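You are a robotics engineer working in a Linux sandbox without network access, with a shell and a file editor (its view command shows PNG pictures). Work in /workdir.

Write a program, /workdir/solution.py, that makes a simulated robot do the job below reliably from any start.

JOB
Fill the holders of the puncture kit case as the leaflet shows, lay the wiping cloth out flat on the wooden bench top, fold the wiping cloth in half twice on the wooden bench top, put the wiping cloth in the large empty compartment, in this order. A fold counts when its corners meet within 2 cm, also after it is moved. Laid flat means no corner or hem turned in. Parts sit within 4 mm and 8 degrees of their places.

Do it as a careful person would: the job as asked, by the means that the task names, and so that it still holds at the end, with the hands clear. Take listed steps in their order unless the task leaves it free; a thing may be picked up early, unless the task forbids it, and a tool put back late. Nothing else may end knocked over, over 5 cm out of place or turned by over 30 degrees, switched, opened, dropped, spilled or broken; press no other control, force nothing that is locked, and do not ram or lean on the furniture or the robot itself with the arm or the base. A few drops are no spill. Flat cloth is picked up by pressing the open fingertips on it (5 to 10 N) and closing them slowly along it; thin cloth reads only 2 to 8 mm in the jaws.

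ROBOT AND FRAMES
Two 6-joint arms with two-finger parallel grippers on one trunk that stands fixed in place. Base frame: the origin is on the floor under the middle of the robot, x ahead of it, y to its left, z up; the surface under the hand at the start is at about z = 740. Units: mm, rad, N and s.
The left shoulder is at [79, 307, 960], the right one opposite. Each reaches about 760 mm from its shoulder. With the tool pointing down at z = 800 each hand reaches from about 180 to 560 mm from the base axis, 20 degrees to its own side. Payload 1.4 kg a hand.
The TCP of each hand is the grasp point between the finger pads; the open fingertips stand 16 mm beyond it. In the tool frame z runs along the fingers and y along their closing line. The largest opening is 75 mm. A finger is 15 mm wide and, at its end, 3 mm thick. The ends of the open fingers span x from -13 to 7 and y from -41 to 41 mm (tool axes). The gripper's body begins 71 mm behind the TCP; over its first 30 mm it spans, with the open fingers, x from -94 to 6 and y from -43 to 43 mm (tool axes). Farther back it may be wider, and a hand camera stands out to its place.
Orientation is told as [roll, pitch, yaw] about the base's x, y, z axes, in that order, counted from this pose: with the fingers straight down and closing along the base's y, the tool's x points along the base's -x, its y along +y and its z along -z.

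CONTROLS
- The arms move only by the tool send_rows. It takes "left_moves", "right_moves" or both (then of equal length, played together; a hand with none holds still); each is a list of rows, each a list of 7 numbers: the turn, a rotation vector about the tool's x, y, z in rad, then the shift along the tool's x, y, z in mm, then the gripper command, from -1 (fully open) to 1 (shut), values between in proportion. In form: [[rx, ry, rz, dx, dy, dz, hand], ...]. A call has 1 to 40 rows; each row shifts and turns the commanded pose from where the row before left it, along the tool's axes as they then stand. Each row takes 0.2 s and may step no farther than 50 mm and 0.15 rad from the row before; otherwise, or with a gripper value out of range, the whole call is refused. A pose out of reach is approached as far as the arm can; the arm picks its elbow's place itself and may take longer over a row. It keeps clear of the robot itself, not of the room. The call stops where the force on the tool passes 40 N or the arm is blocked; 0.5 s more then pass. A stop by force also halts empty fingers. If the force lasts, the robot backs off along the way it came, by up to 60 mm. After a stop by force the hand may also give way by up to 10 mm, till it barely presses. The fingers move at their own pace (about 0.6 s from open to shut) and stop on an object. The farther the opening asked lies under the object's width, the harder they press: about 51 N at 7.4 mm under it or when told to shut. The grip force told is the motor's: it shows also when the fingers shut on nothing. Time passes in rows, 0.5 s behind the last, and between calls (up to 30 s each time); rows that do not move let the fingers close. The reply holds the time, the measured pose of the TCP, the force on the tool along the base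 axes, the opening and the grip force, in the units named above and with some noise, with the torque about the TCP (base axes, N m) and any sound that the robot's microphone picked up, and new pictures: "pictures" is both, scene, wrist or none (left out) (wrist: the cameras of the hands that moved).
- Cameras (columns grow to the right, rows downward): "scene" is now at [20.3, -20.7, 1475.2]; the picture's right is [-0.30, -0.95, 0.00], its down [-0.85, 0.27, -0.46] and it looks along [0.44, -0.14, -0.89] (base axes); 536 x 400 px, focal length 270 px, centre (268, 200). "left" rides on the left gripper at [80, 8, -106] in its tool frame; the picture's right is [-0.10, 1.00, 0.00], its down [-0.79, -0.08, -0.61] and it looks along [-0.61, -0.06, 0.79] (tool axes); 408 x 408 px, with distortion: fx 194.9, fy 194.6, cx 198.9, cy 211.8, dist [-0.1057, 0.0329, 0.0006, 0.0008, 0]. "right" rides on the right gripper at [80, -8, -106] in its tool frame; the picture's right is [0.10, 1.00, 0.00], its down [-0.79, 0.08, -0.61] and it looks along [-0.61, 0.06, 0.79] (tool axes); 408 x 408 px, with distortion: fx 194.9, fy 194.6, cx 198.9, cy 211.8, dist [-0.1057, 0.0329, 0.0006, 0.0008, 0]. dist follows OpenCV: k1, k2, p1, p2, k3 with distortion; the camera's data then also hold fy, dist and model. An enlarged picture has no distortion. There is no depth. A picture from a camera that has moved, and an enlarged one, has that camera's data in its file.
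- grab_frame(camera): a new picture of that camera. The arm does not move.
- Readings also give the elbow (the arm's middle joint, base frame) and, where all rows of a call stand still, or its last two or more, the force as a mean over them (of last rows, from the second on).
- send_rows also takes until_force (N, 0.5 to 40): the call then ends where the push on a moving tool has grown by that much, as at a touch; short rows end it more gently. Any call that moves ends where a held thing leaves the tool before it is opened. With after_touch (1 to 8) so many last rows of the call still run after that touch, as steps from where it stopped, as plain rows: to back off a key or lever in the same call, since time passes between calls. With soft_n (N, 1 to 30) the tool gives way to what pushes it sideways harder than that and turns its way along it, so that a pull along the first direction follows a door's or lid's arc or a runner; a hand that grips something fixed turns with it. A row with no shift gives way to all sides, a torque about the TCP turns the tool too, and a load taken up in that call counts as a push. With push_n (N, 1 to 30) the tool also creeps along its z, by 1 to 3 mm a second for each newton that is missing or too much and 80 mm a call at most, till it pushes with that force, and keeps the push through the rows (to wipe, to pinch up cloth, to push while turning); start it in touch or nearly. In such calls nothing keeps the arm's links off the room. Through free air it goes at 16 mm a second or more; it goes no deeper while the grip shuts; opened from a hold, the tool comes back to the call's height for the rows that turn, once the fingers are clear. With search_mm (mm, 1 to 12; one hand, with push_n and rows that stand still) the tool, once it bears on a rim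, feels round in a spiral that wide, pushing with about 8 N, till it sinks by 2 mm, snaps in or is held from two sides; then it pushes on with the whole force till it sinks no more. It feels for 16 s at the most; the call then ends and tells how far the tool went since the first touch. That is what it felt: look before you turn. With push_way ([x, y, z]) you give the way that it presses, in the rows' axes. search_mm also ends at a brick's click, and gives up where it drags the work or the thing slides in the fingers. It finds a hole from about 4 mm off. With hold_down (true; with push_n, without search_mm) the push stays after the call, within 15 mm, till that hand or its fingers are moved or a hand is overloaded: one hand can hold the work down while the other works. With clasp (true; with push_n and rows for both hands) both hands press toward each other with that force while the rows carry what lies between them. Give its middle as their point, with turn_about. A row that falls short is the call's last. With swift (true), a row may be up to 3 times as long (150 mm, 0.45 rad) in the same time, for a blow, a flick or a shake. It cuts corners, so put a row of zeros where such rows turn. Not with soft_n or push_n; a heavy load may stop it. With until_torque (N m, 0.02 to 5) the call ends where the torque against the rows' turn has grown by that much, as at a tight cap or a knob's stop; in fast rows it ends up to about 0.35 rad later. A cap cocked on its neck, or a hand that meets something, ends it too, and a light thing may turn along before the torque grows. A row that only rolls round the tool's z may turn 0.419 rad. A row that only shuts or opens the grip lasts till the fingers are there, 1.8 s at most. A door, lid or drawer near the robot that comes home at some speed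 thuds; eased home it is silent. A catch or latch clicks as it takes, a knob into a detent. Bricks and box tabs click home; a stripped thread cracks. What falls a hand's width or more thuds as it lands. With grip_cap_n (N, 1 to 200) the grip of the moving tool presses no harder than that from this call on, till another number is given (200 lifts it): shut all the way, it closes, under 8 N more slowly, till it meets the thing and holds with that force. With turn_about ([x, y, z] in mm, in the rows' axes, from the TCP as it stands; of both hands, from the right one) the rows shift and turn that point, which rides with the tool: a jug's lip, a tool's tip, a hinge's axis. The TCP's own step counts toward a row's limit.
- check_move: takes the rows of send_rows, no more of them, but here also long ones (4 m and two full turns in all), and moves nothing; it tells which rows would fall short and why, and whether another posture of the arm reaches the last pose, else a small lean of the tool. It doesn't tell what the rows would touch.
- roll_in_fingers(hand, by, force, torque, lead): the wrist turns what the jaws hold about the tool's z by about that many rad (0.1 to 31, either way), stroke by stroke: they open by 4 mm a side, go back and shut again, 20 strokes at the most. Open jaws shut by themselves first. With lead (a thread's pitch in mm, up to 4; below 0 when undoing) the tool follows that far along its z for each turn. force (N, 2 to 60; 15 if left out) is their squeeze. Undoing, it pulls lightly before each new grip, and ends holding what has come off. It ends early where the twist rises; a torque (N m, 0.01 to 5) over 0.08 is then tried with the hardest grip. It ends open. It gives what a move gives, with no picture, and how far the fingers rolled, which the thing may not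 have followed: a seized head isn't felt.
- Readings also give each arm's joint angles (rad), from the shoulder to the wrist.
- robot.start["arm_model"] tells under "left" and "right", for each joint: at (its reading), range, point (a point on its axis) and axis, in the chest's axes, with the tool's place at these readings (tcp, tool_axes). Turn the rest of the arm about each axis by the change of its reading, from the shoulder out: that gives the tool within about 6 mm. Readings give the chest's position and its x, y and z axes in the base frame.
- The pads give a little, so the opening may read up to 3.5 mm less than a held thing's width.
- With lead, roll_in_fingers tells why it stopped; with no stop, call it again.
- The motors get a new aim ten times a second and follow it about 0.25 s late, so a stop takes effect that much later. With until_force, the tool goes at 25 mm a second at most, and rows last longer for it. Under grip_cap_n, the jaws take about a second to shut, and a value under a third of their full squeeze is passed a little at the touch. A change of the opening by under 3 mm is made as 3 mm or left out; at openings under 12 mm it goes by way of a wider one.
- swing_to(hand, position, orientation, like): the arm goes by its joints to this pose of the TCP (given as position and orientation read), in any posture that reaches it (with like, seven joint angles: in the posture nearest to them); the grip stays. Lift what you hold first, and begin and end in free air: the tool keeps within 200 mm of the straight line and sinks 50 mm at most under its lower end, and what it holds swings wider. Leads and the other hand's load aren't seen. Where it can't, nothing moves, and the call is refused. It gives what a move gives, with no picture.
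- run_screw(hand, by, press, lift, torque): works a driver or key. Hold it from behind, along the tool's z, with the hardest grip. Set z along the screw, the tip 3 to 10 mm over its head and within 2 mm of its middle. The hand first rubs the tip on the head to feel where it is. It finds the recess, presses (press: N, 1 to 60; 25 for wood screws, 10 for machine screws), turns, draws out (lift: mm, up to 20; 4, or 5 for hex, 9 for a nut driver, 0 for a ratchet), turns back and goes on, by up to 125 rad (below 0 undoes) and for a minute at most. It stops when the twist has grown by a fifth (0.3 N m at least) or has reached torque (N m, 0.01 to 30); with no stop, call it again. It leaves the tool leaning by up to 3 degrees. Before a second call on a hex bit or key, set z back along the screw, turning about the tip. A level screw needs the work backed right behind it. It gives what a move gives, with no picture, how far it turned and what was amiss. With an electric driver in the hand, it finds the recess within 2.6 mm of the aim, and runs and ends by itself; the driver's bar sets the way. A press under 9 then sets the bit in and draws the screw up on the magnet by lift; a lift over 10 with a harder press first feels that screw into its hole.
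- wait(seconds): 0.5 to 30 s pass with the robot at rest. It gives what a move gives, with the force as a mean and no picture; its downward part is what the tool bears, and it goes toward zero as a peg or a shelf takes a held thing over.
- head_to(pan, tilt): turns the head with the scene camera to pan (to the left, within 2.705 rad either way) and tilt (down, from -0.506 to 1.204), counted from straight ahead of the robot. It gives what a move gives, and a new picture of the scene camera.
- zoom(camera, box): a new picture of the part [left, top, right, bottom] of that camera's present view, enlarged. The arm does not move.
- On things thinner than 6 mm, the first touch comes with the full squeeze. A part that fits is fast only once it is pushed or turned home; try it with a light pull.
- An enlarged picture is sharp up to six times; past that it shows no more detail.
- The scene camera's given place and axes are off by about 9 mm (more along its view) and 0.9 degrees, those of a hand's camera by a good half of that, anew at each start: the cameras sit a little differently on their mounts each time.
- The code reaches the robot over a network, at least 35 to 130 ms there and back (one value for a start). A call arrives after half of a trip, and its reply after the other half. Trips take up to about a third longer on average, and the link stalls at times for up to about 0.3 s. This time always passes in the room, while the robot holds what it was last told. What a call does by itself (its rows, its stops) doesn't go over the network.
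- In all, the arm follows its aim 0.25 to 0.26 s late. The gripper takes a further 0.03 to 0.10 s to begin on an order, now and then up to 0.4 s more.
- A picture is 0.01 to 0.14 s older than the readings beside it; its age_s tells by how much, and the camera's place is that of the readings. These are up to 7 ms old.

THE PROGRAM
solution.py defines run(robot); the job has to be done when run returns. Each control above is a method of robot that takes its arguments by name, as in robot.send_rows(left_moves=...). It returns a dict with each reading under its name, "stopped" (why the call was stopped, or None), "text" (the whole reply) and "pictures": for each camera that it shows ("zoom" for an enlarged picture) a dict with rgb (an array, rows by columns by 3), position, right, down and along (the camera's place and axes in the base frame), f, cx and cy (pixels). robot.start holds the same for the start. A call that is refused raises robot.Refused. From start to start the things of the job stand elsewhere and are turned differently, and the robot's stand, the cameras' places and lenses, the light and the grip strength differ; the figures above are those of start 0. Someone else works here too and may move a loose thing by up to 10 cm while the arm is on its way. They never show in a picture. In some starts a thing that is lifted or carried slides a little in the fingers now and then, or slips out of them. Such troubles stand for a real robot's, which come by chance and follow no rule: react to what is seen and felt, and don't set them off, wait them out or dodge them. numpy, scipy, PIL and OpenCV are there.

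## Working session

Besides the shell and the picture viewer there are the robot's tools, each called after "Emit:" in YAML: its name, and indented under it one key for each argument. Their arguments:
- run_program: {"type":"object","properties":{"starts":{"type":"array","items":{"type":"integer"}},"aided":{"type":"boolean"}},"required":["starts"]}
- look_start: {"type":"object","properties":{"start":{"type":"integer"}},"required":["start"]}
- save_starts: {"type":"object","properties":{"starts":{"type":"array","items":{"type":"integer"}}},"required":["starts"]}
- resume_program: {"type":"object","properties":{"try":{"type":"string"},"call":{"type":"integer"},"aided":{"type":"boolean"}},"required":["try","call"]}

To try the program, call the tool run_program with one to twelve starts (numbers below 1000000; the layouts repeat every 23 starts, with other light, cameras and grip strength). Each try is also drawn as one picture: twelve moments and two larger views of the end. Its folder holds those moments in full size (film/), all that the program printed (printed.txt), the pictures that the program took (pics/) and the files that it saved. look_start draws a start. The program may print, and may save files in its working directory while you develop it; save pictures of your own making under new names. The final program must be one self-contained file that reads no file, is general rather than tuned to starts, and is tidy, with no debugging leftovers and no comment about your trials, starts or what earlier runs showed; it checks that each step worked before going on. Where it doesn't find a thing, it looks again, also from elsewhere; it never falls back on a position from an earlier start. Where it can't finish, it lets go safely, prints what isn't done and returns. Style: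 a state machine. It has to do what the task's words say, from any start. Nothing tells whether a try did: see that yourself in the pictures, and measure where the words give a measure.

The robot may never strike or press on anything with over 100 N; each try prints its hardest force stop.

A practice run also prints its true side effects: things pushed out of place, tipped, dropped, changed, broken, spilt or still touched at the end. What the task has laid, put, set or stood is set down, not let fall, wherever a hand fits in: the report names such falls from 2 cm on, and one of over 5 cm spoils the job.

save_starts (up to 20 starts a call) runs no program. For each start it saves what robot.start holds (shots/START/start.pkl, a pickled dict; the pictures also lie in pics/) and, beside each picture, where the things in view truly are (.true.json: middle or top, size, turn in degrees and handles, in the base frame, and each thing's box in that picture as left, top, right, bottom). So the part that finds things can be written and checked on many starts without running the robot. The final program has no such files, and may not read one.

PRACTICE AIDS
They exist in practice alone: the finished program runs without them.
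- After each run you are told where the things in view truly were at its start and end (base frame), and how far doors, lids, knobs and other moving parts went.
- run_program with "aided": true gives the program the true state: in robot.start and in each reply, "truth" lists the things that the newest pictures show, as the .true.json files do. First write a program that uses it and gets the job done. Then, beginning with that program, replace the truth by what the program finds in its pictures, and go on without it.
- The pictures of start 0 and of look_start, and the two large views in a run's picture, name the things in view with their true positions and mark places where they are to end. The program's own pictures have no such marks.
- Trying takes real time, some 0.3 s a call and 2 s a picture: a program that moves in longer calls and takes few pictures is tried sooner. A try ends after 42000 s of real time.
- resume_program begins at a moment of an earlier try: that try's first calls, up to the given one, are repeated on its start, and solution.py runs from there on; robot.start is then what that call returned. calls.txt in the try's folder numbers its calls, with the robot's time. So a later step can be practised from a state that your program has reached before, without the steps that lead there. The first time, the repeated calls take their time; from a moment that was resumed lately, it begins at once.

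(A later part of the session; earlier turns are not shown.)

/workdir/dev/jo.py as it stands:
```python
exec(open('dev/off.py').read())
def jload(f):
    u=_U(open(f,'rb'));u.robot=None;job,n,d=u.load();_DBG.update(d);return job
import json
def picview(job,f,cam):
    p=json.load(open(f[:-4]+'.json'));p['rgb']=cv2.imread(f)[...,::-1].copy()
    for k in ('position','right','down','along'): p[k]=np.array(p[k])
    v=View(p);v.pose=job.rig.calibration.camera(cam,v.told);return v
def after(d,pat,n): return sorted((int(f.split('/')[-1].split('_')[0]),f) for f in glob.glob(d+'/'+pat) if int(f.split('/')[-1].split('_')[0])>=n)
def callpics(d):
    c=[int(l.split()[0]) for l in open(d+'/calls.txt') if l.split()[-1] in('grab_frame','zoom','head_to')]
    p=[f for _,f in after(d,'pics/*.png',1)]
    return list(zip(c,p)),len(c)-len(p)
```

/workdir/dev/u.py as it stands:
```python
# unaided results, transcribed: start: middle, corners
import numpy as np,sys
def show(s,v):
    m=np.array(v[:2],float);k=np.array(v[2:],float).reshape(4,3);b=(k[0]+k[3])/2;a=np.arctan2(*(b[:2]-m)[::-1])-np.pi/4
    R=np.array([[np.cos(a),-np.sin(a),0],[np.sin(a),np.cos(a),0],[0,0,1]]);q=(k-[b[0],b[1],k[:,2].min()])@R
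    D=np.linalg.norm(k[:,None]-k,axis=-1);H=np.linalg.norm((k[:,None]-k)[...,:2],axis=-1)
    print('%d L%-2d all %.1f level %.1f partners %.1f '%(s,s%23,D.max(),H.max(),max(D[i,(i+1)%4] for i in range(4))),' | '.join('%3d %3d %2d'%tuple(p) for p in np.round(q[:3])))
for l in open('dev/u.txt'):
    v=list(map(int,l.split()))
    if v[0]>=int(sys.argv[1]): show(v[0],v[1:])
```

```bash
cd /workdir && cat >> dev/u.txt <<'EOF'
208 307 -167 333 -83 746 327 -80 757 336 -81 760 333 -84 745
209 440 -48 491 24 747 494 24 755 498 23 758 493 23 745
210 519 8 592 62 747 593 65 748 593 59 751 592 59 745
211 511 95 566 168 748 570 165 755 571 162 755 566 167 745
212 538 -150 589 -74 747 587 -73 755 590 -74 755 589 -75 745
213 559 -230 638 -181 747 638 -184 754 640 -188 755 637 -184 745
214 558 -106 621 -39 747 630 -49 751 631 -48 753 627 -52 745
215 506 -45 536 43 748 537 40 755 540 39 756 537 43 745
216 515 -254 563 -175 747 564 -173 748 567 -176 750 564 -177 745
217 265 -183 336 -127 747 337 -124 749 339 -126 750 338 -128 745
229 522 39 587 104 747 586 107 753 587 105 754 586 101 745
244 561 -90 610 -13 747 605 -19 760 612 -18 765 610 -12 745
EOF
python3 dev/u.py 208 | tail -30; tail -3 dev/seats.txt; cat dev/seats.py; python3 dev/uf.py runs/141_*
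```

```text
218 L11 all 14.9 level 7.6 partners 14.9    0   1  1 |  -2   6 12 |   4   3 14
219 L12 all 10.1 level 5.4 partners 10.0    0   0  3 |   0  -2 10 |   0  -5  9
220 L13 all 23.1 level 22.6 partners 20.3   -6   6  2 |  10  -6  6 |  13  -6  7
221 L14 all 20.7 level 19.1 partners 20.7    1  -1  2 | -14  -4 10 |   5   0 18
222 L15 all 15.2 level 6.4 partners 15.2    0   1  2 |   1  -3 11 |   5  -3 14
223 L16 all 11.1 level 8.6 partners 11.0    0   1  2 |   2  -2  9 |   3  -7  9
224 L17 all 7.1 level 6.4 partners 6.5   -1   1  2 |   1   0  4 |   5  -2  5
225 L18 all 7.0 level 4.5 partners 7.0    0   1  2 |   3   3  5 |   4   1  6
226 L19 all 17.1 level 11.4 partners 17.1    1   2  2 |  -5  -5 11 |   5  -1 16
227 L20 all 9.5 level 8.1 partners 8.5    0   2  1 |   2  -1  4 |   6  -4  6
228 L21 all 39.7 level 39.6 partners 39.7   12  -4  2 |   5 -11 11 |  15 -24  3
230 L0  all 8.8 level 5.4 partners 8.8    1   0  2 |   1   1  6 |   5   1  7
208 L1  all 15.6 level 9.1 partners 15.6    0   0  1 |  -4   6 12 |   4   1 15
209 L2  all 13.9 level 7.1 partners 13.9   -1   1  2 |   2   0 10 |   6  -1 13
210 L3  all 6.8 level 6.1 partners 6.7    0   1  2 |   0   5  3 |   1  -1  6
211 L4  all 12.2 level 7.8 partners 12.2    0   0  3 |   4  -3 10 |   4  -6 10
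212 L5  all 10.4 level 3.2 partners 10.1    0   0  2 |  -2   2 10 |   1   0 10
213 L6  all 11.2 level 7.3 partners 11.2    0   2  2 |   1  -1  9 |   4  -5 10
214 L7  all 14.7 level 14.3 partners 14.5   -3   6  2 |   6  -3  6 |   7  -2  8
215 L8  all 12.1 level 5.7 partners 12.1    0   0  3 |  -1  -3 10 |   1  -5 11
216 L9  all 5.9 level 4.2 partners 5.9    0   1  2 |   1   3  3 |   3  -1  5
217 L10 all 5.7 level 4.1 partners 5.5   -1   0  2 |   0   3  4 |   2   2  5
229 L22 all 10.0 level 6.0 partners 9.9    0   2  2 |  -1   4  8 |   0   3  9
244 L14 all 21.0 level 8.6 partners 21.0    0   0  2 |  -6  -5 15 |   1  -6 20
205 361 -218 -86 294 -199 750 -86 290 -153 750 -86 297 -247 755 -86 301 -291 755 -86 198 -169 755 0 204 -240 752 0 207 -297 770 0
206 432 61 -96 367 89 750 -96 372 135 750 -96 363 46 755 -94 361 -1 755 86 280 137 755 0 275 68 752 0 268 10 770 0
207 415 -241 -79 347 -231 750 -77 338 -186 750 -78 356 -276 755 -77 365 -321 755 -79 248 -214 755 0 263 -282 752 0 274 -339 770 0
# true part poses against their seats; lines: start case(x y yaw) then 7 parts (x y z yaw)
import numpy as np,sys
for l in open('dev/seats.txt'):
    v=list(map(float,l.split()))
    if v[0]<int(sys.argv[1]): continue
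    a=np.radians(v[3]+90);R=np.array([[np.cos(a),-np.sin(a)],[np.sin(a),np.cos(a)]])
    P=np.array(v[4:]).reshape(7,4);q=(P[:,:2]-v[1:3])@R
    S=np.array([[-66.3,69],[-66.3,23],[-66.3,-23],[-66.3,-69],[-158.1,61],[-158.1,-9],[-158.1,-68]])
    k=np.linalg.norm(q[:,None]-S,axis=2).argmin(1);e=np.linalg.norm(q-S[k],axis=1)
    print(int(v[0]),k,'mm',e.round(1),'deg',((P[:4,3]-v[3]+90)%180-90),'z ok',(P[:,2]==[750,750,755,755,755,752,770]).all())
```

View /workdir/tmp/m.png

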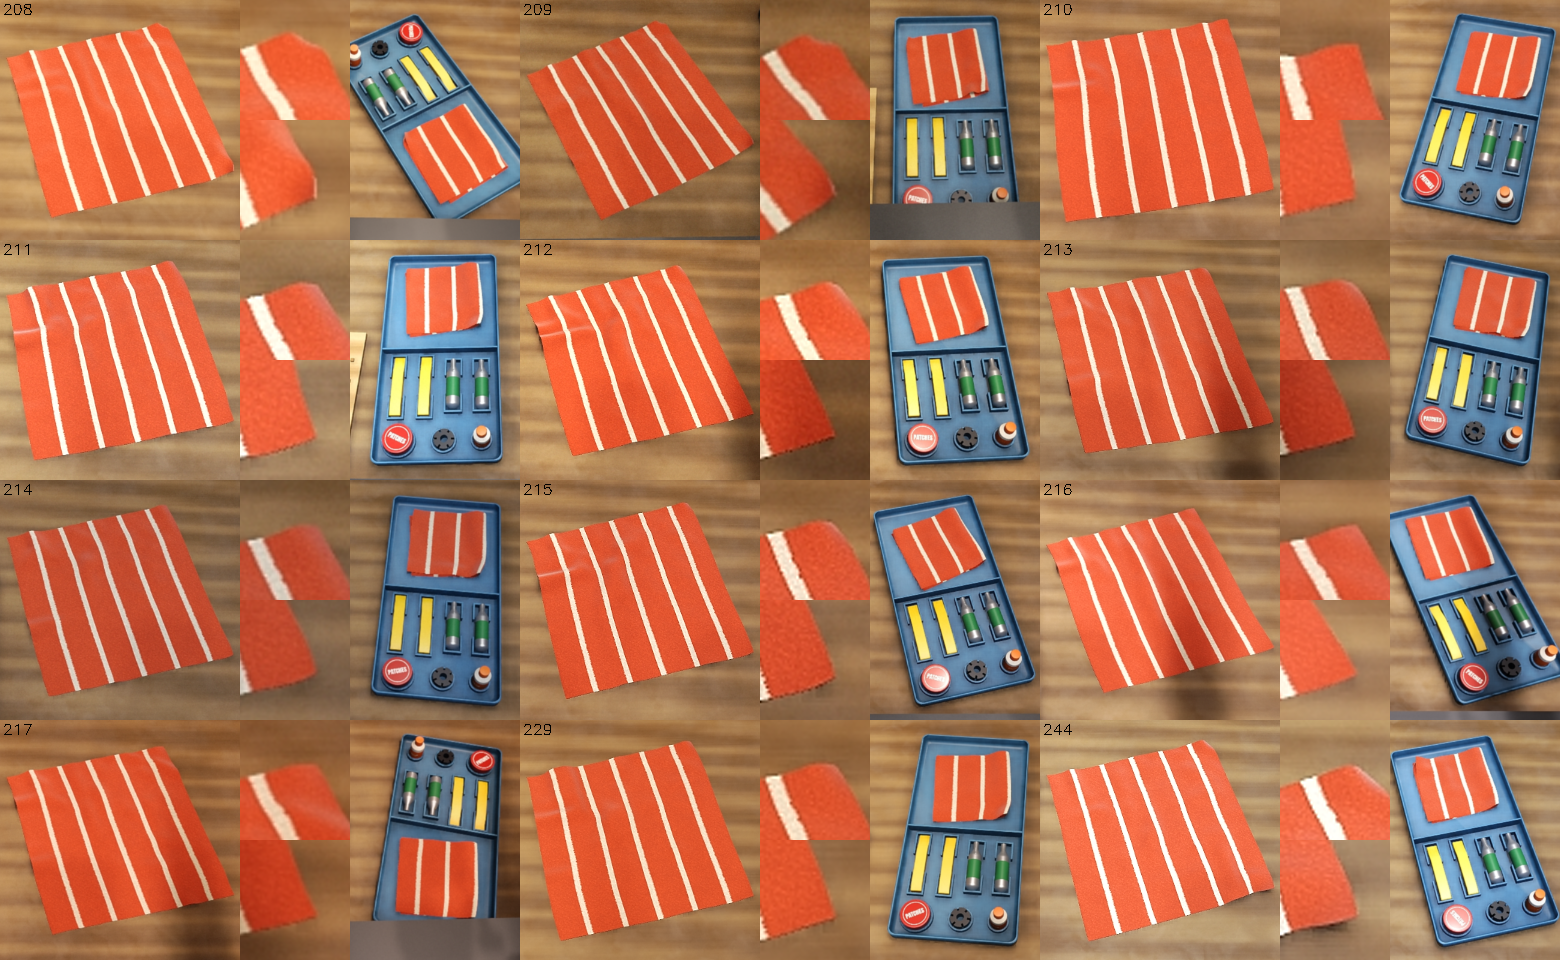

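```bash
cd /workdir && cat >> dev/seats.txt <<'EOF'
208 387 -124 119 454 -111 750 119 476 -151 750 119 409 -32 755 118 431 -72 755 119 554 -101 755 0 520 -39 752 0 492 12 770 0
209 348 -52 -90 283 -30 750 -89 282 16 750 -90 282 -76 755 -90 283 -122 755 -90 189 7 755 0 189 -62 752 0 191 -122 770 0
210 422 33 -101 362 69 750 -101 369 113 750 -102 343 -22 755 -101 354 25 755 -101 278 124 755 0 265 55 752 0 253 -2 770 0
211 404 93 -88 337 160 750 -90 338 115 750 -89 339 23 755 -88 340 69 755 -88 244 149 755 0 246 79 752 0 247 20 770 0
212 438 -151 -87 371 -130 750 -87 370 -85 750 -87 374 -176 755 -87 376 -224 755 -87 277 -98 755 0 281 -167 752 0 283 -226 770 0
213 454 -197 -104 409 -113 750 -104 395 -157 750 -104 372 -248 755 -104 383 -202 755 -104 315 -98 755 0 298 -167 752 0 284 -224 770 0
214 454 -91 -95 390 -63 750 -95 395 -17 750 -95 383 -155 755 -95 386 -107 755 -95 302 -15 755 0 295 -86 752 0 291 -145 770 0
215 411 -60 -77 341 -54 750 -77 330 -9 750 -77 350 -97 755 104 361 -142 755 -75 243 -37 755 0 259 -105 752 0 272 -163 770 0
216 408 -272 -74 338 -268 750 -75 324 -224 750 -74 352 -312 755 106 364 -356 755 -74 239 -257 755 0 259 -324 752 0 275 -380 770 0
217 354 -203 78 402 -283 750 77 412 -238 750 77 422 -195 755 78 432 -148 755 -102 494 -297 755 0 509 -228 752 0 523 -171 770 0
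229 429 50 -95 365 79 750 -95 370 124 750 -95 356 -11 755 -94 360 35 755 -95 275 125 755 0 270 55 752 0 265 -4 770 0
244 456 -107 -78 376 -55 750 -78 386 -100 750 -78 405 -188 755 -76 396 -142 755 -78 288 -81 755 0 304 -150 752 0 317 -207 770 0
EOF
python3 dev/seats.py 208
```

```text
208 [1 0 3 2 4 5 6] mm [2.3 2.7 2.6 2.8 0.9 1.  0.3] deg [ 0.  0. -1.  0.] z ok True
209 [1 0 2 3 4 5 6] mm [1.6 1.  1.  1.6 2.2 1.3 2.3] deg [1. 0. 0. 0.] z ok True
210 [1 0 3 2 4 5 6] mm [1.  1.1 0.8 2.4 1.1 0.7 1.8] deg [ 0. -1.  0.  0.] z ok True
211 [0 1 3 2 4 5 6] mm [1.7 1.7 1.7 2.  0.6 0.6 1.4] deg [-2. -1.  0.  0.] z ok True
212 [1 0 2 3 4 5 6] mm [1.6 1.9 1.8 0.9 0.4 1.3 1.4] deg [0. 0. 0. 0.] z ok True
213 [0 1 3 2 4 5 6] mm [2.8 1.7 1.  1.7 1.6 0.6 0.7] deg [0. 0. 0. 0.] z ok True
214 [1 0 3 2 4 5 6] mm [0.7 1.2 1.5 1.1 1.5 0.7 0.4] deg [0. 0. 0. 0.] z ok True
215 [1 0 2 3 4 5 6] mm [1.5 1.6 1.6 0.9 0.9 0.7 1.2] deg [0. 0. 1. 2.] z ok True
216 [1 0 2 3 4 5 6] mm [0.2 1.3 1.4 0.9 0.2 0.5 1. ] deg [-1.  0.  0.  0.] z ok True
217 [0 1 2 3 4 5 6] mm [2.8 2.4 1.8 1.8 2.4 1.8 1.7] deg [-1. -1.  0.  0.] z ok True
229 [1 0 3 2 4 5 6] mm [0.3 1.2 2.2 2.3 1.9 0.7 0.6] deg [0. 0. 1. 0.] z ok True
244 [0 1 3 2 4 5 6] mm [1.9 1.8 0.6 1.3 1.  1.5 1.6] deg [0. 0. 2. 0.] z ok True
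```

```bash
cd /workdir && cat src/85*.py src/50*.py
```

```text
Grip = namedtuple("Grip", "cost tool yaw tilt")


class ClothHands:
    """Pinches the cloth with one hand or both, carries it and lays it down."""
    PRESS = 8.5

    def __init__(self, rig):
        self.rig, self.grips, self.room = rig, {}, 12

    def holds(self, hand):
        return hand in self.grips and 1.0 < self.rig.width(hand) < 16

    # Postures

    def _reaches(self, hand, T):
        return reach_margin(hand, T) > -0.1 and self.rig.margin(hand, T, 15) > 0.08

    def _choices(self, options):
        """Choices of a grip for each hand with which the arms stay apart, the best first."""
        for grips in sorted(product(*options.values()), key=lambda grips: sum(grip.cost for grip in grips)):
            choice = dict(zip(options, grips))
            tools = [choice[hand].tool for hand in HANDS if hand in choice]
            readings = map(self.rig.calibration.reading_for, HANDS, tools)
            if len(tools) == 1 or arms_gap(*tools) > self.room and arms_gap(*readings) > self.room + 2:
                yield choice

    def _upright(self, hand, place, yaw):
        """Postures with both fingertips on the bench, the least tilted first."""
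        for tilt in sorted(np.arange(-0.48, 0.81, 0.08), key=abs):
            T = tips_pose(place, yaw, tilt)
            if self._reaches(hand, T) and self._reaches(hand, shifted(T, EZ * 30)):
                yield Grip(3 * tilt ** 2 + 0.1 * abs(wrap(yaw - bearing(hand, place))), T, yaw, tilt)

    def _pinching(self, hand, place, across, freedom, skew):
        for off, flip in product(np.unique(np.linspace(-freedom, freedom, 7)), (-1, 1)):
            yaw = wrap(heading(across) + off + flip * np.pi / 2)
            for grip in self._upright(hand, place, yaw + skew):
                yield grip._replace(cost=grip.cost + abs(off), yaw=yaw)

    def _holding(self, hand, grip, place, turn, lean):
        """Postures with the fingertips at a place; they cost the more, the farther they are from the lean asked for."""
        yaw = grip.yaw + turn
        best_tilt, best_sway = grip.tilt + lean @ level(yaw), lean @ level(yaw + np.pi / 2)
        tilts = best_tilt + np.arange(-0.3, 0.9, 0.1)
        for tilt in tilts[(tilts > -0.52) & (tilts < min(0.8 + (place[2] - BENCH_Z) / 200, 1.2))]:
            for sway in sorted(np.arange(-1.0, 1.05, 0.1), key=lambda sway: abs(sway - best_sway)):
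                T = tips_pose(place, yaw, tilt, sway)
                if self._reaches(hand, T) and over_bench(T) > 6:
                    yield Grip(2 * (tilt - best_tilt) ** 2 + (sway - best_sway) ** 2, T, yaw, tilt)
                    break

    def _station(self, grips, places, turn=0.0, lean=0 * EZ):
        return next(self._choices({hand: list(self._holding(hand, grips[hand], place, turn, lean))
                                   for hand, place in places.items()}), None)

    def plan(self, places, across, freedom=0.0, stations=(), skews=(0.0, 0.0)):
        """The best grips at places that close about along a direction and can be taken through stations, or None.

        Where the cloth lies askew, so does the grip, and it is turned straight on the way to the first station.
        """
        options = {hand: list(self._pinching(hand, places[hand], across, freedom, skew))
                   for hand, skew in zip(places, skews)}
        for self.room in (40, 12):
            tried = Counter()
            for grips in self._choices(options):
                facing = tuple(level(grip.yaw) @ np.cross(EZ, across) > 0 for grip in grips.values())
                tried[facing] += 1
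                if tried[facing] in (1, 4, 12) and all(self._station(grips, *station) for station in stations):
                    return grips
        return None

    def _track(self, paths, off):
        """Postures for as much of their paths as the fingertips can follow on the bench; two hands lean apart."""
        track = []
        for places in zip(*paths.values()):
            options = {}
            for hand, place in zip(paths, places):
                grip = Grip(0, None, bearing(hand, paths[hand][0]) + off * SIDE[hand], 0)
                options[hand] = (islice(self._upright(hand, place, grip.yaw), 1) if len(paths) == 1
                                 else self._holding(hand, grip, place, 0, -EY * SIDE[hand] * 0.45))
            track.append(next(self._choices(options), None))
            if track[-1] is None:
                return track[:-1]
        return track

    # Moves

    def hover(self, cloth, grips, opening, sight):
        """Bring the open fingers over their grips; gives these as the hands' own cameras place them."""
        rig = self.rig
        if grips is None:
            raise Setback("the cloth is out of reach")
        rig.jaws.update(dict.fromkeys(grips, opening))
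        rise = max(28, *(BENCH_Z + 140 - apply(grip.tool, CAMERA)[2] for grip in grips.values()))
        self._approach({hand: shifted(grip.tool, EZ * rise) for hand, grip in grips.items()})
        sighted = {}
        for hand, grip in grips.items():
            shift = cloth.shift_in(rig.look(hand), at_height(apply(grip.tool, TIPS), cloth.grid[0, 0, 2]), sight)
            if shift is None:
                raise Setback("the cloth is not where it was seen")
            sighted[hand] = grip._replace(tool=shifted(grip.tool, shift))
        return sighted

    def _press(self, tools, force):
        """Set the fingertips straight down at poses and press; gives the poses that the hands then aim at."""
        rig = self.rig
        rig.go({hand: [shifted(T, EZ * 9)] for hand, T in tools.items()}, 70)
        for hand, T in tools.items():
            rig.ease(hand, shifted(T, EZ * 7), 1.5)
        aims = {hand: pressing(hand, T, force) for hand, T in tools.items()}
        paths = {hand: [shifted(rig.aimed(hand), -EZ * 11)] * 2 + [T] for hand, T in aims.items()}
        rig.go(paths, 50, rest=1, loaded=True)
        for hand in tools: trace_hand(rig, hand, tools[hand])
        return aims

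    def stroke(self, cloth, *paths, sight=150):
        """Draw the cloth along one path or two under the fingertips, which leaves no crease; False if out of reach."""
        self.room = 20
        tracks = [self._track(dict(zip(hands, paths)), off)
                  for hands in combinations(HANDS, len(paths)) for off in np.arange(-0.75, 0.8, 0.25)]
        track = max(tracks, key=lambda t: len(t) - max((g.cost for step in t for g in step.values()), default=0) / 3)
        if len(track) < 2:
            return False
        grips = self.hover(cloth, track[0], 20 if len(paths) == 1 else 3, sight)
        hands = self._press({hand: grip.tool for hand, grip in grips.items()}, 4.5)
        trace("stroke", "both" if len(hands) > 1 else list(hands)[0], len(track), len(paths[0]))
        pressed = {hand: [pressing(hand, step[hand].tool, 4.5) for step in track[1:]] for hand in hands}
        self.rig.move(pressed, 70, rest=1, loaded=True)
        for hand in hands: trace_hand(self.rig, hand)
        self.rig.move({hand: [shifted(self.rig.at(hand), EZ * rise) for rise in (3, 25)] for hand in hands}, 70)
        return True

    def pinch(self, cloth, grips, sight=70, press=PRESS, toward=0 * EZ):
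        """Press the fingers on the cloth, shut them and lift them a little.

        Where layers must not shift, the fingers shut toward the one that pins them down. Fingers that stay
        empty try again, harder and farther that way; gives by how much they were moved.
        """
        rig, way = self.rig, toward * 18
        for force, deeper in ((press, 0), (1.6 * press, 8)):
            tools = {hand: shifted(grip.tool, toward * deeper)
                     for hand, grip in self.hover(cloth, grips, V.get("open", 40.0), sight).items()}
            trace_pinch(rig, tools, 0)
            aims = self._press(tools, force)
            trace_pinch(rig, tools, 1)
            rig.work_jaws(0.0, {hand: shifted(T, way) for hand, T in aims.items()}, grip_cap_n=200)
            trace_pinch(rig, tools, 2)
            rig.move({hand: [shifted(T, way + EZ * 8)] for hand, T in tools.items()}, 70)
            trace_pinch(rig, tools, 3)
            self.grips.update(grips)
            for hand in tools: trace("pinch", hand, grips[hand].yaw, grips[hand].tilt, rig.width(hand))
            grips = {hand: grip for hand, grip in grips.items() if not self.holds(hand)}
            if not grips:
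                return toward * deeper
        raise Setback("the fingers did not get hold of the cloth")

    def take_edge(self, cloth, hand, place, inward, stations):
        """Take a folded edge with all its layers: one finger pins them at a place, and the other, a little lower,
        closes in from outside."""
        grips = self.plan({hand: place - inward * 18}, inward, 0.0, stations)
        for grip in list((grips or {}).values()):
            sway = 0.05 * inward @ level(grip.yaw + np.pi / 2)
            grips[hand] = grip._replace(tool=tips_pose(place - inward * 18, grip.yaw, grip.tilt, sway))
        return self.pinch(cloth, grips, 150, 4.0, inward)

    def _approach(self, targets):
        """Bring hands to poses; two come in from the sides."""
        middle = np.mean([T[:3, 3] for T in targets.values()], 0)
        for hand, T in targets.items():
            out = (T[:3, 3] - middle) * [1, 1, 0]
            self.rig.travel(hand, self._aside(hand, T, unit(out) * max(130 - np.linalg.norm(out), 0)), BENCH_Z + 90)
        self.rig.move({hand: [T] for hand, T in targets.items()}, rest=1)

    def _aside(self, hand, T, way):
        return self.rig.raised(hand, shifted(T, way), T[2, 3] + 25)

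    def carry(self, stations, speed=100.0):
        """Take the held places through stations: a point for each hand, how far the hands have turned, and which
        way and how far the fingers lean."""
        choices = [self._station(self.grips, *station) for station in stations]
        if None in choices:
            raise Setback("the cloth cannot be taken there")
        while choices:
            paths = {hand: [choice[hand].tool for choice in choices] for hand in self.grips}
            stopped = self.rig.move(paths, speed, loaded=len(paths) > 1)
            if not all(self.holds(hand) for hand in paths):
                raise Setback("the cloth slipped from the fingers")
            choices = choices[self.rig.passed(paths):] if stopped else []

    def set_down(self, toward):
        """Lower whatever is still held, drawing it out toward a place, and let go."""
        empty = [hand for hand in self.grips if not self.holds(hand)]
        for hand in empty:
            del self.grips[hand]
            self.rig.set_jaws(hand, 44.0)
            self.rig.park(hand)
        tips = {hand: apply(self.rig.at(hand), TIPS) for hand in self.grips}
        if tips:
            way = toward - np.mean(list(tips.values()), 0)
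            for share in np.array([1, 0.5, 0]) * min(-way[2] / 120, 1):
                station = {hand: at_height(tip + way * share, BENCH_Z + 10) for hand, tip in tips.items()}, 0.0
                if self._station(self.grips, *station):
                    self.carry([station])
                    break
            self.let_go(0 * way)

    def let_go(self, onward, opening=44.0, smooth=False, hands=HANDS):
        """Open the fingers and rise. To smooth the pinched place out, upright fingers press on it as they open."""
        rig = self.rig
        tools = {hand: rig.at(hand) for hand in hands if self.grips.pop(hand, None)}
        starts, ends, aims = dict(tools), {}, {}
        for hand, T in tools.items():
            if smooth and abs(T[2, 1]) < 0.15:
                T = shifted(T, EZ * (BENCH_Z + 2 + 5.5 * abs(T[2, 0]) - apply(T, TIPS)[2]))
                ends[hand] = shifted(T, onward * opening / 2)
                starts[hand], aims[hand] = (pressing(hand, held, 6.0) for held in (T, ends[hand]))
            else:
                aims[hand] = ends[hand] = shifted(T, onward * 8 + EZ * abs(T[2, 1]) * opening / 2)
        rig.move({hand: [T] for hand, T in starts.items()}, 50, loaded=True)
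        rig.work_jaws(opening, aims)
        for hand in tools: trace_hand(rig, hand)
        middle = np.mean([T[:3, 3] for T in ends.values()], 0)
        rig.move({hand: [T, shifted(T, EZ * 22), self._aside(hand, shifted(T, EZ * 22), unit(T[:3, 3] - middle) * 60)]
                  for hand, T in ends.items()}, 80)


# ----------------------------------------------------------------------------- the cloth

CLOTH_SIDE = 276.0
# The right, far, left and near side after one fold and after two, and how far they may be off.
FOLDED_SIDES = (((134, 278, 141, 268), (17, 19, 14, 26)), ((145, 137, 144, 138), (16, 16, 16, 17)))


def cloth_mask(rgb, seen, pitch, least=0.19):
    """The red cloth with its white stripes and its sheen, in a top view."""
    redness, warmth = hues(rgb)
    red = morph((redness > least + 0.8 * np.maximum(warmth, 0.1)) & seen, cv2.MORPH_OPEN, 1)
    if not red.any():
        return red
    red &= rgb[..., 0] > 0.3 * np.median(rgb[red, 0])
    sheen = (redness > 0.08 + 1.1 * np.abs(warmth)) & (rgb[..., 0] > 0.8 * np.median(rgb[red, 0]))
    glare = (redness > 0.06 + 0.9 * np.abs(warmth)) & (rgb[..., 0] > 240)
    red |= seen & (sheen & morph(red, cv2.MORPH_DILATE, 16 / pitch) | morph(glare, cv2.MORPH_OPEN, 2))
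    return ndimage.binary_fill_holes(morph(red, cv2.MORPH_CLOSE, 9 / pitch))


def spot_cloth(view):
    """The points of the bench that the cloth covers in a wide view, or None."""
    pitch = 4.0
    grid = level_grid((500, -100), 720, pitch, BENCH_Z)
    pixels = view.project(grid)
    seen = view.shows(pixels) & (np.abs(grid[..., 0] - 500) < 400)
    mask = morph(cloth_mask(sample(view.rgb, pixels), seen, pitch, 0.09), cv2.MORPH_CLOSE, 16 / pitch)
    mask = largest(morph(mask, cv2.MORPH_OPEN, 24 / pitch))
    return grid[mask] if mask.sum() * pitch ** 2 > 6000 else None


class Hem:
    """The stretch of the cloth's outline from one corner to another, anticlockwise."""

    def __init__(self, cloth, first, last):
        count = len(cloth.outline)
        self.points = cloth.outline[(first + np.arange((last - first) % count + 1)) % count]
        self.ends = self.points[[0, -1]]
        self.middle = self.ends.mean(0)
        self.length = np.linalg.norm(self.ends[1] - self.ends[0])
        self.along = unit(self.ends[1] - self.ends[0])
        self.outward = np.cross(self.along, EZ)
        self.sag = np.abs((self.points - self.middle) @ self.outward).max()
        self.corners, self.turns, self.cloth = (first, last), cloth.turns[[first, last]], cloth

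    @cached_property
    def flaws(self):
        """About zero for a whole, straight hem between sharp corners."""
        return (abs(self.length - CLOTH_SIDE + 4) / 30 + self.sag / 20 + 6 * self.slant
                + np.maximum(1.35 - self.turns, 0).sum() * 1.5)

    @property
    def slant(self):
        """How far the stripes beside it are from running along or across it, as they do at a true hem."""
        points, grain = self.cloth.grain
        beside = (points - self.middle) @ self.outward > -55
        return abs(np.angle(grain[beside].sum() * np.exp(-4j * heading(self.along)))) / 4

    @property
    def line(self):
        """The straight line through its middle stretch, as (a, b, c) with a x + b y + c = 0."""
        parts = np.array_split(self.points, 8)
        first, last = (at_height(np.concatenate(part).mean(0), 1) for part in (parts[1:4], parts[4:7]))
        return np.cross(first, last)

    def end_for(self, hand):
        """The corner on a hand's side, and how far the hem is askew there."""
        sense = 1 if self.along[1] * SIDE[hand] < 0 else -1
        points = self.points[::sense][:46]
        return points[0], wrap(heading(sense * (points[-1] - points[len(points) // 6])) - heading(self.along))


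class ClothMap:
    """The cloth as seen from above, on a grid of millimetres."""

    def __init__(self, view, centre, half=300, z=BENCH_Z + 2):
        self.view = view
        self.grid = level_grid(np.round(centre[:2]), half, 1.0, z)
        pixels = view.project(self.grid)
        self.seen = view.shows(pixels)
        self.rgb = sample(view.smooth, pixels)
        self.red = cloth_mask(self.rgb, self.seen, 1.0)
        self.mask = largest(self.red)
        self.points = self.grid[self.mask]
        self.area = len(self.points)

    @cached_property
    def outline(self):
        """Points a millimetre apart, anticlockwise."""
        cells = cv2.findContours(self.mask.astype(np.uint8), cv2.RETR_EXTERNAL, cv2.CHAIN_APPROX_NONE)[0][0][:, 0]
        ring = ndimage.gaussian_filter1d(self.grid[cells[:, 1], cells[:, 0]], 1.5, axis=0, mode="wrap")
        run = np.r_[0, np.cumsum(np.linalg.norm(np.diff(ring, axis=0), axis=1))]
        return np.stack([np.interp(np.arange(run[-1]), run, ring[:, k]) for k in range(3)], 1)

    @cached_property
    def turns(self):
        ahead = np.roll(self.outline, -22, axis=0) - self.outline
        return wrap(heading(ahead.T) - heading(np.roll(ahead, 22, axis=0).T))

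    @cached_property
    def corners(self):
        """Places along the outline where it turns sharply."""
        highest = ndimage.maximum_filter1d(self.turns, 51, mode="wrap")
        return np.nonzero((self.turns == highest) & (self.turns > 0.5))[0]

    @cached_property
    def depth(self):
        """How far each cell lies inside the outline; negative outside."""
        return ndimage.distance_transform_edt(self.mask) - ndimage.distance_transform_edt(~self.mask)

    @cached_property
    def grain(self):
        """Points inside the cloth, and the edges of its stripes there as complex numbers of four times their angle."""
        inside = self.depth > 6
        slopes = np.gradient(ndimage.gaussian_filter(self.rgb[..., 1] / (self.rgb[..., 0] + 1), 1.5))
        slope = (slopes[0] + 1j * slopes[1])[inside]
        return self.grid[inside], np.abs(slope) ** 2 * np.exp(4j * np.angle(slope))

    def _at(self, field, points):
        return sample(field.astype(np.float32), (points - self.grid[0, 0])[..., 1::-1])

    def depth_at(self, points):
        return self._at(self.depth, points)

    def halfway(self, point, way):
        """The middle of a line across the flat cloth. The length that it lacks lies in waves, told by their sheen."""
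        line = point + np.outer(np.arange(-180, 180), way)
        line = line[self.depth_at(line) > 0]
        redness = self._at(ndimage.gaussian_filter(hues(self.rgb)[0], 2), line)
        waves = ((redness / np.median(redness) - 1) ** 2 + 1e-4) * (self.depth_at(line) > 6)
        run = np.cumsum(1 + max(CLOTH_SIDE - len(line), 0) * waves / waves.sum())
        return line[np.searchsorted(run, run[-1] / 2)]

    def hold_near(self, point, outward, depth, around=16):
        """The nearest place for a fingertip that has so much cloth ahead of it and some on all sides."""
        near = self.points[np.linalg.norm(self.points - point, axis=1) < depth + around + 32]
        lack = np.maximum(around - self.depth_at(near), 0) + np.maximum(-self.depth_at(near + outward * depth), 0)
        return near[(np.linalg.norm(near - point, axis=1) + 5 * lack).argmin()]

    def hems(self):
        return [Hem(self, first, last) for first in self.corners for last in self.corners if first != last]

    @cached_property
    def sides(self):
        """The four sides of a roughly rectangular outline."""
        yaw = np.radians(cv2.minAreaRect(self.outline[:, :2].astype(np.float32))[2])
        tips = [(self.outline @ (rot(EZ * (yaw + np.pi * (0.25 + k / 2))) @ EX)).argmax() for k in range(5)]
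        return [Hem(self, first, last) for first, last in zip(tips, tips[1:])]

    def side_facing(self, direction):
        return max(self.sides, key=lambda side: side.outward @ direction)

    @property
    def unevenness(self):
        """Under one where the cloth lies flat with no corner or hem turned in."""
        return max((1 - self.area / CLOTH_SIDE ** 2) / 0.032,
                   *((CLOTH_SIDE - side.length) / 18 for side in self.sides),
                   *(side.sag / 9 for side in self.sides),
                   *((1.5 - side.turns[0]) / 0.42 for side in self.sides))

    @cached_property
    def box(self):
        """Where the lines of the sides meet: near right, far right, far left and near left."""
        first = self.sides.index(self.side_facing(-EX))
        lines = [side.line for side in (self.sides * 3)[first:first + 5]]
        return np.array([at_height(point / point[2], self.grid[0, 0, 2]) for point in map(np.cross, lines, lines[1:])])

    @property
    def folds(self):
        """How often it is neatly folded in half, judged by its outline: once, twice, or else 0."""
        lengths = np.linalg.norm(self.box - np.roll(self.box, -1, 0), axis=1)
        once, twice = (np.abs((lengths - size) / leeway).max() for size, leeway in FOLDED_SIDES)
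        trace("CLOTH", "sides %d %d %d %d" % tuple(lengths))
        ragged = abs(cv2.contourArea(self.box[:, :2].astype(np.float32)) / self.area - 1) > 0.06
        return 0 if ragged else 1 if once < 1 else 2 if twice < 1 else 0

    def shift_in(self, view, point, radius):
        """How far a point appears shifted in another view, judged by the outline around it; None if that is gone."""
        local = ClothMap(view, point, radius + 15, self.grid[0, 0, 2])
        edge = (local.red ^ morph(local.red, cv2.MORPH_ERODE, 1)) & ndimage.binary_erosion(local.seen, iterations=6)
        edge = local.grid[edge & (np.linalg.norm(local.grid - point, axis=-1) < radius)]
        if len(edge) < 20:
            return None
        edge = edge[::len(edge) // 200 + 1]
        shifts = level_grid((0, 0), 20, 2.0, 0.0).reshape(-1, 3)
        misses = np.minimum(np.abs(self.depth_at(edge[None] - shifts[:, None]) - 1), 5.0).mean(1)
        fit = np.r_[shifts[(misses + 0.05 * np.linalg.norm(shifts, axis=1)).argmin(), :2], 0, 0]
        modes = np.array(np.broadcast_arrays(EX, EY, np.cross(EZ, edge - point), edge - point))
        prior = np.diag(np.array([5, 5, 0.02, 0.03]) ** -2.0) * len(edge) / 4
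        for _ in range(8):
            moved = edge - np.tensordot(fit, modes, 1)
            errors = self.depth_at(moved) - 1
            inward = sum(np.outer(self.depth_at(moved + 6 * e) - self.depth_at(moved - 6 * e), e) / 12
                         for e in (EX, EY))
            slopes, weights = (modes * inward).sum(-1), 1 / (1 + (errors / 2) ** 2)
            fit += np.linalg.solve(slopes * weights @ slopes.T + prior, slopes * weights @ errors - prior @ fit)
        trace("shift_in", fit * [1, 1, 57, 100], np.median(np.abs(errors)))
        return at_height(fit, 0) if np.median(np.abs(errors)) < 2.5 + 250 / radius else None
```

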